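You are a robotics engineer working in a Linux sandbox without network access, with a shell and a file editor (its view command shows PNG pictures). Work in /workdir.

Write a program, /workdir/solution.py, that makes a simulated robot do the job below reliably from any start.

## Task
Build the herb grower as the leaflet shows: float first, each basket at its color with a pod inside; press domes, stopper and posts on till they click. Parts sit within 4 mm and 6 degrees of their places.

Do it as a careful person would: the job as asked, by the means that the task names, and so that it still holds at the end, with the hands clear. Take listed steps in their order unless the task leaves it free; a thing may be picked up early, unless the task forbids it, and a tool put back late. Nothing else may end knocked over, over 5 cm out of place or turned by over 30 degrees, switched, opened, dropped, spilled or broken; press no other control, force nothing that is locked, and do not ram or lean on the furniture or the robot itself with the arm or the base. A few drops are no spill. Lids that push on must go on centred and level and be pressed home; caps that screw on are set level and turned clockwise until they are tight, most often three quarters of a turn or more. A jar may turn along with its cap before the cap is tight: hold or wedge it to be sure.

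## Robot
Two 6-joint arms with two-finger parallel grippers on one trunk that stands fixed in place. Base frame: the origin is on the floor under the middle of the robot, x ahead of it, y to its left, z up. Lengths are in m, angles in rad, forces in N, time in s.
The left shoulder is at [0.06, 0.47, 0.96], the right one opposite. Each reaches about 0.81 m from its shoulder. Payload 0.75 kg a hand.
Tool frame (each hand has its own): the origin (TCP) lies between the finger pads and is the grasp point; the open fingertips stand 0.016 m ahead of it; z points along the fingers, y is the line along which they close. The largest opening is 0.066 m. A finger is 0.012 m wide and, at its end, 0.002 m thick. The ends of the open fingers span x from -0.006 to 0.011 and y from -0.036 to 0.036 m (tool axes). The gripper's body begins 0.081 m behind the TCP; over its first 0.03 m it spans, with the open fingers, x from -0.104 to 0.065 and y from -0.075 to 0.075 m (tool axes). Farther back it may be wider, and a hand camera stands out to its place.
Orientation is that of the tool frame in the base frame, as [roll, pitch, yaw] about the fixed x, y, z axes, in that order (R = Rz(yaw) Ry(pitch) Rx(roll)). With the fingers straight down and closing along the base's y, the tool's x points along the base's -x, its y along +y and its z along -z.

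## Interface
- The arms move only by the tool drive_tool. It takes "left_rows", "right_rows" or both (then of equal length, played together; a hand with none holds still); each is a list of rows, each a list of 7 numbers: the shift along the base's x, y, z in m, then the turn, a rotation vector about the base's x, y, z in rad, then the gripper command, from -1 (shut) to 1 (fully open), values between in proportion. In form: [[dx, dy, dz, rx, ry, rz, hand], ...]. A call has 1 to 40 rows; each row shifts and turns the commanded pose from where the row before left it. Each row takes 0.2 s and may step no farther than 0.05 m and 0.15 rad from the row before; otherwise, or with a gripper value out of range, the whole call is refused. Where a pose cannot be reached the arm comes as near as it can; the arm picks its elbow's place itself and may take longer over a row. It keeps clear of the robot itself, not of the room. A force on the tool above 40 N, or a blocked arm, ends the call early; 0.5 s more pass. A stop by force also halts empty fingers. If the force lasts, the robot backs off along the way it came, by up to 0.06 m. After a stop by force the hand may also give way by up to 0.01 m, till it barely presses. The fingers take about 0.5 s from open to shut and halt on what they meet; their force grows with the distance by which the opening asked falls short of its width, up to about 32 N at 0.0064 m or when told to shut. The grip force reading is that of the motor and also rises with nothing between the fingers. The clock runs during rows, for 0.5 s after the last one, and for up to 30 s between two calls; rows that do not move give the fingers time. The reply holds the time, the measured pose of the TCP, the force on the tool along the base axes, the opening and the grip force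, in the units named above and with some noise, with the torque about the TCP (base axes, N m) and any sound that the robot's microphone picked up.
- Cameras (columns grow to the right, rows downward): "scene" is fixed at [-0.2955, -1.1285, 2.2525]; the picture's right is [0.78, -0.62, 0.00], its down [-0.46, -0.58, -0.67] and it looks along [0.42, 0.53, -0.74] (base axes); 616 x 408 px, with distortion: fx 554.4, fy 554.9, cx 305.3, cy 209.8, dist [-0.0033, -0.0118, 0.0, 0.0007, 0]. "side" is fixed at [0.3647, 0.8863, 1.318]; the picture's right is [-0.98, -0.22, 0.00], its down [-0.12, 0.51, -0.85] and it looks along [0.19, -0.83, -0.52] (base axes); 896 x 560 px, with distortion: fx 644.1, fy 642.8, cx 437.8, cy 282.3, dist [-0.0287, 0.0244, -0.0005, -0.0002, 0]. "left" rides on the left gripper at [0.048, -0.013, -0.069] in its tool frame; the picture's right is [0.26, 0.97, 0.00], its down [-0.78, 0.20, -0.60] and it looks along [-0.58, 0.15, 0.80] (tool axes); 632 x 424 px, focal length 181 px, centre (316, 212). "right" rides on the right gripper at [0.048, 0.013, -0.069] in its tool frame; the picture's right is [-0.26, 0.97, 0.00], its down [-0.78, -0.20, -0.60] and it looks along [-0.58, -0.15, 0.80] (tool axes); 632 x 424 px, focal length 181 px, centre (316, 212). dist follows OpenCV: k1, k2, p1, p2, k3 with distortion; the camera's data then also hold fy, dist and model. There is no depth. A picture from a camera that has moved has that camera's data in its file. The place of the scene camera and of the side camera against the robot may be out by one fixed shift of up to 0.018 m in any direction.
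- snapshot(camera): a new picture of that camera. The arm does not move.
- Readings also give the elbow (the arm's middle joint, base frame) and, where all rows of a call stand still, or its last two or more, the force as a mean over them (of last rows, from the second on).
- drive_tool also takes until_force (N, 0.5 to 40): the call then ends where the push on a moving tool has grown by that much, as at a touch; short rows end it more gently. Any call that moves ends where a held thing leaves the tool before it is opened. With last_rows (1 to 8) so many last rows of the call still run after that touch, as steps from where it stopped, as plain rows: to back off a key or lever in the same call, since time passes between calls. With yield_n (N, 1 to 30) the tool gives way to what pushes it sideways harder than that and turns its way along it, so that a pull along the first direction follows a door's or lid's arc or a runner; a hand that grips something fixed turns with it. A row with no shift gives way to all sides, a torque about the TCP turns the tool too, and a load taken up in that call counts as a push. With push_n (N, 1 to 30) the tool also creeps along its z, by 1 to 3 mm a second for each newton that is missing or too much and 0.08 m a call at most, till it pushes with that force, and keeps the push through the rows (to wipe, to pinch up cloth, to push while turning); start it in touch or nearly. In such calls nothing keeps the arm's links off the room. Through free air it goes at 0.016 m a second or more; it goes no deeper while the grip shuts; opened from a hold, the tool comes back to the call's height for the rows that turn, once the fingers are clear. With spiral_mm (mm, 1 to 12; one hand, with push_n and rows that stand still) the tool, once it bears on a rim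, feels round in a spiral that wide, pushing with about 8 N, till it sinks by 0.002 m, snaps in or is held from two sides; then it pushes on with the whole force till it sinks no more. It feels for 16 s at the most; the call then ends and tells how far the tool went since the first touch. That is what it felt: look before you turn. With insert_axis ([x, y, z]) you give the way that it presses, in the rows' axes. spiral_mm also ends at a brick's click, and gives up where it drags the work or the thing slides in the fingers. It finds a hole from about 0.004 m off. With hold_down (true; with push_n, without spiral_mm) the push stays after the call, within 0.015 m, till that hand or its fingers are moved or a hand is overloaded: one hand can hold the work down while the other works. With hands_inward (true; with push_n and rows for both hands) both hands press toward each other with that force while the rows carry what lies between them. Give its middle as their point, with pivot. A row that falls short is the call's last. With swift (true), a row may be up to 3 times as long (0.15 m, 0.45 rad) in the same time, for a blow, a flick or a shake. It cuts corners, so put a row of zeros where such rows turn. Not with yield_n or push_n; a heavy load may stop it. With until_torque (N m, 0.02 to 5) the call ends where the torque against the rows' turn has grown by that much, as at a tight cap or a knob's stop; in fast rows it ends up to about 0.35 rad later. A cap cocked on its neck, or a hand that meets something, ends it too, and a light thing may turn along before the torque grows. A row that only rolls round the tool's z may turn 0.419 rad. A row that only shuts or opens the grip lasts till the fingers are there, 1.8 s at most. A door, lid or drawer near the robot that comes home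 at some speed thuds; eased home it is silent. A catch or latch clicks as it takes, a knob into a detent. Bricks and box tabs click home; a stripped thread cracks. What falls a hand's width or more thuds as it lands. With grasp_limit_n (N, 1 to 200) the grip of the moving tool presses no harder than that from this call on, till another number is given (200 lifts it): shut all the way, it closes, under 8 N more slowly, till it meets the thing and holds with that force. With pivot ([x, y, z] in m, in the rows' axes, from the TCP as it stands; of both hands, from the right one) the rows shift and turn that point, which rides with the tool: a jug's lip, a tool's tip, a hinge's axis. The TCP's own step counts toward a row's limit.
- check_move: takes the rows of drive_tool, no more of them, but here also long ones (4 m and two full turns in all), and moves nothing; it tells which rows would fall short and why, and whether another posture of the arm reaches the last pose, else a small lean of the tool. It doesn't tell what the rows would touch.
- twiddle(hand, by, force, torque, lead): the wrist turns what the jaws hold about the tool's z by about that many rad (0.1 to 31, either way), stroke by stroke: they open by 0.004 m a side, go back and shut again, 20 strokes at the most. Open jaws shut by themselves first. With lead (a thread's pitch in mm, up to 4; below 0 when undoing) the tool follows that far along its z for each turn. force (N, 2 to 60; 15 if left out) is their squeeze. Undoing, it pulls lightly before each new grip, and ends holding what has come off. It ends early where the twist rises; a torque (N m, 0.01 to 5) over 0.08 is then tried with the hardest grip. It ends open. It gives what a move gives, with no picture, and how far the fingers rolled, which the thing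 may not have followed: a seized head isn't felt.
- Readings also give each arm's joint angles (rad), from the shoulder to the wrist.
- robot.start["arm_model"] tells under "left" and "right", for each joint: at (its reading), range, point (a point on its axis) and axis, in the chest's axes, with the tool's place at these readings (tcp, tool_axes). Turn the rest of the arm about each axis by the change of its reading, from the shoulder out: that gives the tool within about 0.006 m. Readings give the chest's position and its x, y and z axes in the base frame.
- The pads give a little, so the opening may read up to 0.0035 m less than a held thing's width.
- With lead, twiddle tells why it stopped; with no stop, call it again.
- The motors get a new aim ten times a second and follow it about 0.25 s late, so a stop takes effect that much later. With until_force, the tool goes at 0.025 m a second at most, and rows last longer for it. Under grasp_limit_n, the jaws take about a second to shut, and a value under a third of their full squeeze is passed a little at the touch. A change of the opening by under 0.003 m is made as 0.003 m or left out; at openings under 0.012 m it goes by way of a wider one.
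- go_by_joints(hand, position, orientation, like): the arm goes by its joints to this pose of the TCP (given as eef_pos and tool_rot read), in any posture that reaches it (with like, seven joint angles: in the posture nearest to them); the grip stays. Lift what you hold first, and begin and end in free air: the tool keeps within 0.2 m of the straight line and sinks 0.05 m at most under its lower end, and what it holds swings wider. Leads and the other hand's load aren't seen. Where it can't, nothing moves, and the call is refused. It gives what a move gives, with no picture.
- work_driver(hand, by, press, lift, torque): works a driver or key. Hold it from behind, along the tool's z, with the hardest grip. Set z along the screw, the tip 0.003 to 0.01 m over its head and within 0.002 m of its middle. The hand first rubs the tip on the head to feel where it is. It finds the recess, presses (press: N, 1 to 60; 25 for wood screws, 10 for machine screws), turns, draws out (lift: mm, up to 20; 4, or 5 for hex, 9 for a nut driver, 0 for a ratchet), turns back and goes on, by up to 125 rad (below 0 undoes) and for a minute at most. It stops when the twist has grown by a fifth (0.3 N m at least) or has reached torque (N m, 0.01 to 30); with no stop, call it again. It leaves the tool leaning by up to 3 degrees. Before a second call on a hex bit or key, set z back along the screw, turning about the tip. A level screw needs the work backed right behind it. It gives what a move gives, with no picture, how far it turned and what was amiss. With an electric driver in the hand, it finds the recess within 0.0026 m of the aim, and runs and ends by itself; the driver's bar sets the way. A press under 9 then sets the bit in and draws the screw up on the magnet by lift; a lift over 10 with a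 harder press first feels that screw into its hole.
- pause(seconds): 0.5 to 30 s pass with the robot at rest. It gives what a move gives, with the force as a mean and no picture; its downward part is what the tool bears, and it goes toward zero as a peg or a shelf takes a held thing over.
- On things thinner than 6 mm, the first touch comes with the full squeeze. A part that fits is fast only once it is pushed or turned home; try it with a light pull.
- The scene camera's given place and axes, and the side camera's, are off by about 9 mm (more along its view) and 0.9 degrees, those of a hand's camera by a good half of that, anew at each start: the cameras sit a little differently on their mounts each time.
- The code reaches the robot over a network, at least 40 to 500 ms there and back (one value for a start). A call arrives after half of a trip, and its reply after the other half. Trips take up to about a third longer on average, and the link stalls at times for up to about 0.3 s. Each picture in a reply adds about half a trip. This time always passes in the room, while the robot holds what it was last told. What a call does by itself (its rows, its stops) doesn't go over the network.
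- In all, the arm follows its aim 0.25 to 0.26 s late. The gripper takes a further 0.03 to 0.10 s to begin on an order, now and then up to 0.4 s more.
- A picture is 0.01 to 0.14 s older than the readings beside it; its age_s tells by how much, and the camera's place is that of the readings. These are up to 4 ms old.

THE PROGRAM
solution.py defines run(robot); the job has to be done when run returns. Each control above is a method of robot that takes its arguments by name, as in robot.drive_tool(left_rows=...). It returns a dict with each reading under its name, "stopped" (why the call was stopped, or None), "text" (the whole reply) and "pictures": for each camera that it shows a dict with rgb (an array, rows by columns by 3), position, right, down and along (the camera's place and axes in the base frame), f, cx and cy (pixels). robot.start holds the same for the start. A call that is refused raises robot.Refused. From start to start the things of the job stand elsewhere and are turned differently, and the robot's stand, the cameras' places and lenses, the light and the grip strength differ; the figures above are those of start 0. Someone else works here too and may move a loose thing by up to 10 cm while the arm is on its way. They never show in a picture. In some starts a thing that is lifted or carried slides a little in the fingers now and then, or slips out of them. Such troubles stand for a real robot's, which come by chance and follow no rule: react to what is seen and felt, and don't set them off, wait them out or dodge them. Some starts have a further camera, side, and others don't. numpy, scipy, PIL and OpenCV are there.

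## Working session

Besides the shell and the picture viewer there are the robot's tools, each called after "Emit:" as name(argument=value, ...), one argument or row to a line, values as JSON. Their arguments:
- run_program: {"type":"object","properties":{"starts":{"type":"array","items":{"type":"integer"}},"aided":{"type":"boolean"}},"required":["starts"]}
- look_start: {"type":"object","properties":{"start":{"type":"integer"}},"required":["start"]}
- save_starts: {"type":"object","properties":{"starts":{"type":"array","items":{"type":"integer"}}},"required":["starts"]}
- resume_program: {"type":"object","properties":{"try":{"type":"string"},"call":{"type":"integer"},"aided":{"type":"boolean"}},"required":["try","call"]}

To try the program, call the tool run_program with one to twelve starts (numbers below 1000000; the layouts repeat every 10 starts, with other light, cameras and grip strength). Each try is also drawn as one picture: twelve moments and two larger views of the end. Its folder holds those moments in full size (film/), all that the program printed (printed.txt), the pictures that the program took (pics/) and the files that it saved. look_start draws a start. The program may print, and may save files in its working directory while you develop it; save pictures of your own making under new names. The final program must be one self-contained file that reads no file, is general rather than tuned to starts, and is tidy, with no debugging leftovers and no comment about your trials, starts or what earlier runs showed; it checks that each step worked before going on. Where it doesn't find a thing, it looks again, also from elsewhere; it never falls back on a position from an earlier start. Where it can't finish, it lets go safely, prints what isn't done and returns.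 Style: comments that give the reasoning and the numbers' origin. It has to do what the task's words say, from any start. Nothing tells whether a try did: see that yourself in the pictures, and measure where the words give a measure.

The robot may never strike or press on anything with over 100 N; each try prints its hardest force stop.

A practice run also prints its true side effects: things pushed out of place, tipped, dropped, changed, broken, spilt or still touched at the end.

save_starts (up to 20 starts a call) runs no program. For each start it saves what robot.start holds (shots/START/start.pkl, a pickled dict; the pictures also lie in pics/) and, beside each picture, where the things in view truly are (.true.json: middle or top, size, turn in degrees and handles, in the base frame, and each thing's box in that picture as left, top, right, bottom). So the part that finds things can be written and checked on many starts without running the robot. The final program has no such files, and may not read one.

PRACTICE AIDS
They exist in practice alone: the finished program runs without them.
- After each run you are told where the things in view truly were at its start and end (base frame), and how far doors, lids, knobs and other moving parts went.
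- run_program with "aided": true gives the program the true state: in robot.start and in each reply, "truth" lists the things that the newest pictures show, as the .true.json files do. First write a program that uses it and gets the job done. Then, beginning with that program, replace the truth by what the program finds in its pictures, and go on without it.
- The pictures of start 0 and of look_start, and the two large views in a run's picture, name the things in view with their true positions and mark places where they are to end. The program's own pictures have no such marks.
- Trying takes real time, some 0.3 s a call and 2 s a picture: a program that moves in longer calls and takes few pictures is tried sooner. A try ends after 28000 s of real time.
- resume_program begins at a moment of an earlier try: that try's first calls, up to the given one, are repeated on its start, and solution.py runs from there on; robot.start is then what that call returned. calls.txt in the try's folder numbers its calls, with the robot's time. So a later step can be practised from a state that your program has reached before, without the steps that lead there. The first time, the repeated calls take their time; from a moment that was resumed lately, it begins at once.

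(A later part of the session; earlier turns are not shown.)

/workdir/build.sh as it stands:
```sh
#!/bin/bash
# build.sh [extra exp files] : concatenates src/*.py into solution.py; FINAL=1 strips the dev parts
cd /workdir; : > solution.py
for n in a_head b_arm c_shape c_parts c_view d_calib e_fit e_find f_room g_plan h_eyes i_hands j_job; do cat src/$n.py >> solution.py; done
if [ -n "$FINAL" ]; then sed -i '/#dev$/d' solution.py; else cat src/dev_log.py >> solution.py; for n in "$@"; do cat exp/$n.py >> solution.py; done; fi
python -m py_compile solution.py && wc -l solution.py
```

```bash
cd /workdir && ls && ./build.sh && wc -l solution.py src/*
```

```text
__pycache__
build.sh
dev
exp
kinfit.py
pics
runs
servofit.py
sfm.py
shots
solution.py
src
start0
tab.py
track.py
util.py
v
2016 solution.py
  2016 solution.py
   105 src/a_head.py
   256 src/b_arm.py
    50 src/c_parts.py
   195 src/c_shape.py
   120 src/c_view.py
    98 src/d_calib.py
    25 src/dev_log.py
   158 src/e_find.py
    35 src/e_fit.py
   115 src/f_room.py
   217 src/g_plan.py
   187 src/h_eyes.py
   261 src/i_hands.py
   194 src/j_job.py
  4032 total
```

```bash
cd /workdir && cat src/j_job.py src/i_hands.py
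```

```text
# ---------------------------------------------------------------- the job

COLOURS = ("green", "purple", "yellow", "red")


class Job:
    def __init__(self, robot):
        self.arms = [Arm(robot, "left"), Arm(robot, "right")]
        self.room = Room()
        self.eyes, self.planner = Eyes(self.room, self.arms), Planner(self.room, self.arms)
        self.hands = Hands(self.room, self.eyes)
        self.trough, self.deck = Thing("trough", TROUGH, ["white"]), Thing("deck", DECK, ["bamboo"])
        self.lamp, self.float = Thing("lamp bar", LAMP, ["white"]), Thing("float", FLOAT, ["cork", "orange"])
        self.stopper = Thing("stopper", STOPPER, ["blue"])
        self.baskets = [Thing(f"{colour} basket", BASKET, [colour]) for colour in COLOURS]
        self.pods = [Thing("pod", POD, ["peat"]) for _ in COLOURS]
        self.domes = [Thing("dome", DOME, ["clear"]) for _ in COLOURS]
        self.posts = [Thing("post", POST) for _ in SOCKETS]
        self.trays = [Thing("small tray", SMALL_TRAY, ["grey", "clear"]), Thing("large tray", LARGE_TRAY, ["grey", "clear", "bamboo"])]
        self.leaflet = Thing("leaflet", LEAFLET, ["white"])
        self.left_to_do, self.drags = ["everything"], 0

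    def take_stock(self):
        """Calibrates the arms and finds all things, the large and plain ones first."""
        eyes, room, views = self.eyes, self.room, []
        for arm in self.arms:
            self.hands.rise(arm, max(1.04 - arm.tcp[2], 0.005))
        kinds = [[thing] for thing in (self.leaflet, self.trough, self.deck, self.lamp, *self.baskets, self.float, self.stopper)]
        kinds += [self.pods, self.domes, self.trays[:1], self.trays[1:], self.posts]
        for _ in range(3):
            views += eyes.survey()
            calibrate(self.arms, views)
            say('calibrated', [arm.errors * 1000 for arm in self.arms])  #dev
            for arm in self.arms:
                arm.white = white_of([view for view in views if view.arm is arm])
            for k, alike in enumerate(kinds):
                kinds[k] = alike and eyes.locate(alike, self.places_for(alike, views), views)
            if not any(kinds):
                break
        else:
            raise Trouble("these are nowhere to be seen: " + ", ".join(thing.name for alike in kinds for thing in alike))
        room.table, room.work = np.mean([tray.pose[2, 3] for tray in self.trays]), [self.trough]
        # The lamp bar looks the same either way round; it is taken to lie as the deck beside it does.
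        if self.lamp.pose[:3, 0] @ self.deck.pose[:3, 0] < 0:
            self.lamp.pose = self.lamp.pose @ pose(R=turn(2, np.pi))
        order = eyes.label_colours(self.deck, views, COLOURS)
        self.baskets = [self.baskets[COLOURS.index(colour)] for colour in order]
        note('stock', views[-1], [], room)  #dev

    def places_for(self, alike, views):
        """The large tray is mostly covered and the posts have no colour, so what they are next to leads to them."""
        shape, tray = alike[0].shape, self.trays[1]
        if shape is LEAFLET:
            return leaflet_guesses(views, self.room.table)
        if shape is POST:
            return [] if tray.pose is None else [tray.pose @ pose(np.array([*socket, 8]) * MM) for socket in SOCKETS]
        if shape is LARGE_TRAY:
            return [] if self.deck.pose is None else [self.deck.pose @ pose([0, -0.062, -0.020])]
        return self.eyes.candidates(alike[0], views, *WORK_PLACE, len(alike) + 2)

    def stages(self):
        """The leaflet's steps: for each seat the parts that fit it."""
        trough, deck = [self.trough], [self.deck]
        ears = [Seat("post", trough, (x, 0, EAR_TOP - POST_PIN), POST_PIN, 10, clicks=True) for x in (-EAR_X, EAR_X)]
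        return [[(Seat("float", trough, (*STEM_HOLE, FLOOR), 34, 7), [self.float])],
                [(Seat("deck", trough, (0, 0, RIM), 28, 3.2), deck)],
                [(Seat(basket.name, deck, (*hole, PLATE - FLANGE), FLANGE, 6), [basket])
                 for basket, hole in zip(self.baskets, BASKET_HOLES)],
                [(Seat(f"pod in the {basket.name}", [basket], (0, 0, 3), 33, 7, slides=22), self.pods) for basket in self.baskets],
                [(Seat(f"dome on the {basket.name}", [basket], (0, 0, COLLAR), 12, 7.5, clicks=True), self.domes)
                 for basket in self.baskets],
                [(Seat("stopper", deck, (*FILL_HOLE, PLATE - PLUG), PLUG, 5.5, clicks=True), [self.stopper])],
                [(ear, self.posts) for ear in ears],
                [(Seat("lamp bar", self.posts, (0, 0, POST_SHOULDER), 16.5, 5), [self.lamp])]]

    def nearest_arm(self, thing):
        return min(self.arms, key=lambda arm: norm(arm.shoulder - thing.middle) + 0.3 * norm(arm.tcp - thing.middle))

    def place_trough(self):
        """Drags the trough nearer if the deck, a post or the lamp bar would hardly reach it."""
        pin = EAR_TOP - POST_PIN
        loads = [(self.deck, (0, 0, RIM)), (self.lamp, (0, 0, pin + POST_SHOULDER))]
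        loads += [(post, (x, 0, pin)) for post, x in zip(self.posts, (-EAR_X, EAR_X))]
        while not self.trough.views:
            self.eyes.inspect(self.trough, self.nearest_arm(self.trough))
            goal = self.planner.better_place(self.trough, [(thing, pose(np.array(point) * MM)) for thing, point in loads])
            if goal is not None and self.drags < 4:
                self.drags += 1
                self.hands.drag(self.trough, self.planner.wall_pinch(self.trough, goal), goal)

    def recover(self):
        """After a mishap: notes what has left the hand."""
        for arm in self.arms:
            if arm.held:
                arm.ease()
                if arm.opening < 2 * MM:
                    thing, arm.held = arm.held, None
                    thing.pose = thing.shape.resting(thing.middle * [1, 1, 0] + self.room.table * UP)
                    self.hands.rise(arm, 0.03)

    def advance(self, thing, seat):
        """One step of the part's way to its seat."""
        holder = next((arm for arm in self.arms if arm.held is thing), None)
        anchor = self.eyes.anchor
        if holder and not anchor.views and not thing.shape.round:
            self.hands.put_back(holder)         # a long part hides too much to search with it in hand
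        elif not anchor.views and anchor is self.trough and not holder:
            self.place_trough()
        elif not anchor.views:
            self.eyes.inspect(anchor, holder or self.nearest_arm(anchor))
        elif holder:
            move = self.planner.next_move(thing, seat.release)
            say('place', thing.name, move.arm.name, move.last, move.cost)  #dev
            self.hands.insert(move, seat) if move.last else self.hands.set_down(holder, move.tool, holder.hold)
        elif not thing.views:
            self.eyes.inspect(thing, self.nearest_arm(thing))
        elif seat.holds(thing):
            self.room.work.append(thing)
        else:
            move = self.planner.pick(thing, seat.release)
            say('pick', thing.name, move.arm.name, move.cost)  #dev
            # A long part will hide its seat, so that is measured first.
            unseen = [base for base in seat.bases if move.last and not thing.shape.round and not base.seen_by(move.arm)]
            if unseen:
                (self.eyes.inspect if unseen[0] is anchor else self.eyes.measure)(unseen[0], move.arm)
            elif not thing.seen_by(move.arm):
                self.eyes.inspect(thing, move.arm)
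            else:
                self.hands.pick(thing, move)

    def secure(self, thing):
        """A part that has clicked is home. If it will not, pictures have to tell how it sits."""
        if not self.eyes.anchor.views:
            self.eyes.inspect(self.eyes.anchor, self.nearest_arm(thing))
        self.hands.push_home(thing, self.planner.pushing(thing))
        if not thing.clicked:
            self.room.work.remove(thing)
            thing.views = []
            raise Trouble(f"the {thing.name} does not click")

    def mount(self, thing, seat):
        steps = iter(range(60))
        for patience in reversed(range(6)):
            try:
                while thing not in self.room.work:
                    if next(steps, None) is None:
                        raise Trouble(f"the {thing.name} does not get to its place")
                    self.advance(thing, seat)
                if seat.clicks and not thing.clicked:
                    self.secure(thing)
                return
            except Trouble as trouble:
                say('TROUBLE', trouble)  #dev
                self.recover()
                if not patience:
                    raise

    def build(self):
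        self.take_stock()
        stages = self.stages()
        stages = [stages[k] for k in globals().get('ONLY', range(8))]  #dev
        self.left_to_do = [seat.name for stage in stages for seat, _ in stage]
        for stage in stages:
            while stage:
                # Standing parts go first and near ones before far ones: that makes room round the others.
                seat, thing = min(((seat, thing) for seat, parts in stage for thing in parts if thing not in self.room.work),
                                  key=lambda pair: (lean_of(pair[1].pose) > 0.5) + norm(self.nearest_arm(pair[1]).shoulder - pair[1].middle))
                say('=====', seat.name)  #dev
                if thing.shape is LAMP and (self.posts[1].middle - self.posts[0].middle) @ self.trough.pose[:3, 0] < 0:
                    self.posts.reverse()
                self.mount(thing, seat)
                stage[:] = [entry for entry in stage if entry[0] is not seat]
                self.left_to_do.remove(seat.name)

    def clear_away(self):
        for arm in sorted(self.arms, key=lambda arm: not arm.held):
            try:
                if arm.held:
                    self.hands.put_back(arm)
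                self.eyes.park(arm)
            except Trouble as trouble:
                print(f"The {arm.name} hand stays where it is: {trouble}.")


def run(robot):
    robot = Log(robot)  #dev
    job = Job(robot)
    try:
        job.build()
    except Trouble as trouble:
        print(f"Stopped because {trouble}. Not done: {', '.join(job.left_to_do)}.")
    job.clear_away()


# ---------------------------------------------------------------- handling

# Where a part is tried in turn, in mm beside the measured seat: along the camera's line of sight,
# where pictures tell least, and across it. Aim and move together scatter by about 1 mm.
ASIDE = [(0, 0), (0, 0), (1.5, 0), (-1.5, 0), (0, 1.5), (0, -1.5), (0, 0), (2.8, 0), (-2.8, 0),
         (1.4, 1.4), (-1.4, -1.4), (1.4, -1.4), (-1.4, 1.4)]


class Seat:
    """Where a part belongs: a point (mm) of the things that bear it. On its way the part first meets them
    at the height depth; it is in if it stops less than slack above its place. A part that fingers cannot
    follow is let go above its place and slides the rest."""

    def __init__(self, name, bases, point, depth, slack, clicks=False, slides=0):
        self.name, self.bases, self.point = name, bases, np.array(point) * MM
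        self.depth, self.slack, self.clicks, self.slides = depth * MM, slack * MM, clicks, slides * MM

    @property
    def pose(self):
        points = [place(base.pose, self.point) for base in self.bases]
        along = points[-1] - points[0] if len(points) > 1 else self.bases[0].pose[:3, 0]
        return pose(np.mean(points, 0), turn(2, np.arctan2(along[1], along[0])))

    @property
    def release(self):
        return shifted(self.pose, self.slides * UP)

    def holds(self, thing):
        off = thing.middle - place(self.pose, thing.shape.middle)
        if norm(off) < 0.03: say('seated?', thing.name, off * 1000, lean_of(thing.pose) / DEG)  #dev
        return norm(off[:2]) < 5 * MM and -5 * MM < off[2] < self.slack * (1 if self.clicks else 0.7) and lean_of(thing.pose) < 8 * DEG


def squared(hold):
    """A round thing's pose in the tool frame after the pads have centred it and turned it square to them."""
    axis = hold[:3, 2]
    pinched = hold[:3, 3] + axis * ((PADS - hold[:3, 3]) @ axis)
    return pose(pinched * [1, 0, 1], spin(np.cross(axis, unit(axis * [1, 0, 1])))) @ pose(-pinched) @ hold


def aim(arm, goal, near):
    """The tool's pose that puts the held thing at a goal; a round thing keeps the turn it has near there."""
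    R = (near @ arm.hold)[:3, :3]
    if arm.held.shape.round:
        goal = pose(goal[:3, 3], spin(np.cross(R[:, 2], goal[:3, 2])) @ R)
    return goal @ inverse(arm.hold)


class Hands:
    def __init__(self, room, eyes):
        self.room, self.eyes = room, eyes

    def rise(self, arm, height=LIFT):
        """Straight up, as far as the arm reaches."""
        path = arm.line(shifted(arm.tool, height * UP))
        path = path[np.cumprod(arm.slack(path) > min(0, arm.slack(arm.q)) - 0.04) > 0]
        return arm.follow(path, pace=0.012, free=False) if len(path) else None

    def take(self, thing, move):
        """Checks from above that the thing is still there, goes down and shuts the fingers on it."""
        arm, grasp = move.arm, move.grasp
        self.eyes.use(arm)
        arm.grip = 2 * grasp.opening / FULL_OPENING - 1
        self.room.travel(arm, shifted(move.tool, LIFT * UP))
        planned, view, thing.views = thing.pose, arm.look(), []
        there = self.eyes.confirm(thing, [view], 2, 0.8)
        note('hover', view, [thing], self.room)  #dev
        if there is False:
            raise Trouble(f"the {thing.name} is not where it was")
        move.tool = target = thing.pose @ inverse(planned) @ move.tool
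        arm.settle(shifted(target, min(LIFT, (thing.shape.radius + thing.middle[2] + 0.018 - target[2, 3])) * UP))
        stop = arm.follow(arm.line(target), pace=0.01, free=False)
        # Near the end of its reach any call, the one that shuts the fingers too, may shift the hand by millimetres.
        for within in np.array([1.8, 2, 2.2, 2.5, 3, 3.5]) * MM:
            say('down', gap(arm.tool, target) * 1000, 'tilt', np.degrees(np.arccos(-target[2, 2])))  #dev
            if stop or norm(target[:3, 3] - arm.tcp) > 9 * MM:
                break
            if norm(target[:3, 3] - arm.tcp) < within:
                arm.shut(thing.shape.squeeze)
                say('shut', thing.name, arm.opening * 1000, (grasp.width or 0) * 1000, arm.reply[arm.name + '_grip_force'], gap(arm.tool, target) * 1000)  #dev
                # The pads give by up to 3.5 mm.
                if arm.opening < 2 * MM or grasp.width and not -5 * MM < arm.opening - grasp.width < 4 * MM:
                    break
                if abs(target[2, 3] - arm.tcp[2]) < within + 1 * MM:
                    hold = inverse(arm.tool) @ thing.pose
                    return squared(hold) if thing.shape.round else hold
                arm.set_opening(grasp.opening)
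            stop = arm.follow(arm.line(target), pace=0.004, free=False)
        arm.set_opening(grasp.opening)
        self.rise(arm)
        raise Trouble(f"the fingers did not close well on the {thing.name}")

    def pick(self, thing, move):
        arm = move.arm
        arm.hold = arm.first_hold = self.take(thing, move)
        arm.held, arm.took = thing, move
        self.rise(arm)
        self.look_at_hand(arm)

    def look_at_hand(self, arm):
        if arm.opening < 2 * MM:
            raise Trouble(f"the {arm.held.name} has slipped out")
        view = arm.look()
        self.eyes.in_hand(arm, view)
        note('held', view, [arm.held], self.room)  #dev
        return view

    def let_go(self, arm):
        arm.ease()
        thing, arm.held = arm.held, None
        arm.set_opening(max(arm.took.grasp.opening, arm.opening + 8 * MM))
        self.rise(arm)
        return thing

    def drag(self, trough, move, goal):
        arm = move.arm
        hold = self.take(trough, move)
        arm.follow(arm.line(goal @ inverse(trough.pose) @ arm.tool), pace=0.006, free=False)
        dragged = arm.tool @ hold
        self.eyes.put(trough, pose([*dragged[:2, 3], trough.pose[2, 3]], turn(2, heading_of(dragged))))
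        arm.set_opening(move.grasp.opening)
        self.rise(arm)

    def sink(self, arm, target, heights, short):
        """Lowers the tool to one height over the target after the other, till it stays behind: it has
        touched then, with about 0.7 N for each millimetre. short tells how high it still is."""
        for height in heights:
            stop = arm.follow(arm.line(shifted(target, height * UP)), pace=0.004, free=False)
            say('lower', height * 1000, short() * 1000, gap(target, arm.tool) * 1000, arm.reply[arm.name + '_wrist_force'])  #dev
            if stop or short() > height + (3.5 if height > 0 else 2) * MM:
                break

    def set_down(self, arm, tool, hold):
        """Puts the held thing where that tool pose and hold would have it, to be taken anew."""
        goal = tool @ hold
        self.room.travel(arm, shifted(tool, (0.03 if arm.held.shape.round else LIFT) * UP))
        self.look_at_hand(arm)
        target = aim(arm, goal, tool)
        arm.settle(shifted(target, 0.022 * UP), tries=1)
        self.sink(arm, target, np.array([3, -2.5, -6, -10]) * MM, lambda: arm.tcp[2] - target[2, 3])
        say('set down', gap(target, arm.tool) * 1000, goal[:3, 3] * 1000)  #dev
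        thing = self.let_go(arm)
        thing.pose = shifted(goal, (thing.pose[:3, 3] - goal[:3, 3]) * [1, 1, 0])
        view = arm.look()
        if self.eyes.confirm(thing, [view], 2.5, 1) and lean_of(goal) < 1 * DEG:
            thing.views = [view]
        note('set down', view, [thing], self.room)  #dev

    def put_back(self, arm):
        self.set_down(arm, arm.took.tool, inverse(arm.took.grasp.pose))

    def vantage(self, arm, tool, seat, earlier):
        """A pose near the seat from which the held thing and the fingers hide little of it, and which
        differs from the earlier ones."""
        shifts = np.array([r * turn(2, heading)[:, 0] + (seat.depth + height) * UP for r, height in (
            (0.02, 0.02), (0.04, 0.02), (0.07, 0.03), (0.1, 0.06)) for heading in HEADINGS[::2]] + [(seat.depth + 0.02) * UP])
        T = shifted(tool, shifts)
        score = (100 * np.minimum(self.room.clearance(arm, arm.ik(T), arm.opening, loaded=True) - 0.01, 0)
                 + 100 * np.minimum(arm.slack(arm.ik(T)), 0) - 8 * norm(shifts[:, :2]))
        entry, rest = seat.release[:3, 3] + seat.depth * UP, [thing for thing in self.room.work if thing is not arm.held]
        near = 0.02 if arm.held.shape.round else 0.15
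        for k in np.flatnonzero(score > score.max() - 3):
            view, shown = arm.imagine(T[k]), 0
            for base in seat.bases if arm.held.shape is not LAMP else [self.eyes.anchor]:
                points = view.edges(base, rest + [arm.held.at(T[k] @ arm.hold)])[0]
                shown += (1 / (1 + (norm(points - entry) / near) ** 4)).sum()
            score[k] += np.log(1 + shown) - 0.4 * sum(norm(view.eye - other.eye) < 0.02 for other in earlier)
        return T[score.argmax()]

    def line_up(self, arm, seat):
        """Measures the held thing and its seat in one picture, so that the camera's errors drop out."""
        view = self.look_at_hand(arm)
        self.eyes.follow_work([view])
        for base in seat.bases:
            if base is not self.eyes.anchor and arm.held.shape.round:
                self.eyes.confirm(base, [view], 1.2, 0.5)
        note('line up', view, [arm.held, self.eyes.anchor] + seat.bases, self.room)  #dev
        return view

    def insert(self, move, seat):
        """Lowers the held part into its seat. If it lands on the rim, it is lifted and tried a little aside."""
        arm, tool, views = move.arm, move.tool, []
        thing, clicks = arm.held, arm.clicks
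        for aside in ASIDE:
            self.room.travel(arm, self.vantage(arm, tool, seat, views))
            views.append(self.line_up(arm, seat))
            tool = aim(arm, seat.release, tool)
            across = unit(tool[:3, 1] * [1, 1, 0])
            target = shifted(tool, (aside[0] * np.cross(across, UP) + aside[1] * across) * MM)
            above = shifted(target, (seat.depth + 6 * MM) * UP)
            self.room.travel(arm, above)
            arm.settle(above, within=0.7 * MM)
            say('above', aside, gap(target, arm.tool) * 1000, 'tilt', np.degrees(np.arccos(-target[2, 2])))  #dev
            if self.lower(arm, target, seat) or arm.clicks > clicks:
                break
            self.rise(arm, max(5 * MM, above[2, 3] + 5 * MM - arm.tcp[2]))
        else:
            self.put_back(arm)
            raise Trouble(f"the {thing.name} does not go in")
        thing.clicked = arm.clicks > clicks
        self.let_go(arm)
        thing.pose = shifted(seat.pose, (thing.pose[:3, 3] - seat.pose[:3, 3]) * [1, 1, 0] * thing.shape.round)
        if seat.clicks:
            self.room.work.append(thing)

    def lower(self, arm, target, seat):
        """Whether the part went in."""
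        shape, goal = arm.held.shape, target @ arm.hold
        # A long part that catches with one end tips, so both ends count.
        ends = np.array([[-1, 0, 0], [1, 0, 0]]) * shape.box[1, 0] * (not shape.round)

        def short():
            return (carry(arm.tool @ arm.hold, ends) - carry(goal, ends))[:, 2].max()

        first = seat.depth - 6 * MM
        heights = np.linspace(first, -3 * MM, int((first + 3 * MM) / (10 * MM)) + 2)
        self.sink(arm, target, [first, 0] if seat.slides else [*heights, -6 * MM], short)
        if not shape.round and short() < seat.slack:
            self.look_at_hand(arm)
        # Through the grip alone a part takes about 0.4 of the squeeze before the fingers slide.
        if seat.clicks and short() < seat.slack + 2 * MM:
            self.bear(arm, arm.hold[:3, 3], np.arange(4.5, 0.45 * shape.squeeze, 4.5))
        say('short', short() * 1000)  #dev
        return short() < seat.slack

    def bear(self, arm, at, forces):
        """Presses harder and harder till it clicks."""
        over, clicks = arm.tool, arm.clicks
        for force in forces:
            stop = arm.press(over, force, at)
            say('press', force, gap(over, arm.tool) * 1000, arm.reply[arm.name + '_wrist_force'], arm.opening * 1000)  #dev
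            if stop or arm.clicks > clicks or norm(arm.tcp - over[:3, 3]) > 10 * MM:
                break
        arm.ease()

    def push_home(self, thing, move):
        """Presses from above on a part that sits in its seat but has not clicked."""
        arm, pin, clicks = move.arm, move.grasp.width > 0, move.arm.clicks
        self.eyes.use(arm)
        arm.grip = 2 * move.grasp.opening / FULL_OPENING - 1
        self.room.travel(arm, shifted(move.tool, 0.035 * UP))
        planned, view = thing.pose, arm.look()
        self.eyes.follow_work([view])
        if pin:
            self.eyes.confirm(thing, [view], 1.5, 2, 1.5)
        note('push', view, [thing, self.eyes.anchor], self.room)  #dev
        target = thing.pose @ inverse(planned) @ move.tool
        arm.settle(shifted(target, (0.024 if pin else 0.012) * UP))
        if pin:
            arm.follow(arm.line(shifted(target, 7 * MM * UP)), pace=0.006, free=False)
            arm.shut(6)
        self.sink(arm, target, np.array([2, -3, -6]) * MM, lambda: arm.tcp[2] - target[2, 3])
        if arm.tcp[2] > target[2, 3] - 4 * MM and arm.clicks == clicks:
            self.bear(arm, place(inverse(target), thing.pose[:3, 3] + (target[2, 3] - 0.016 - thing.pose[2, 3]) * UP), np.arange(6, 40, 5))
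        thing.clicked = arm.clicks > clicks
        say('pushed', thing.name, thing.clicked, gap(target, arm.tool) * 1000)  #dev
        if pin:
            arm.set_opening(move.grasp.opening)
        self.rise(arm, 0.035)
```

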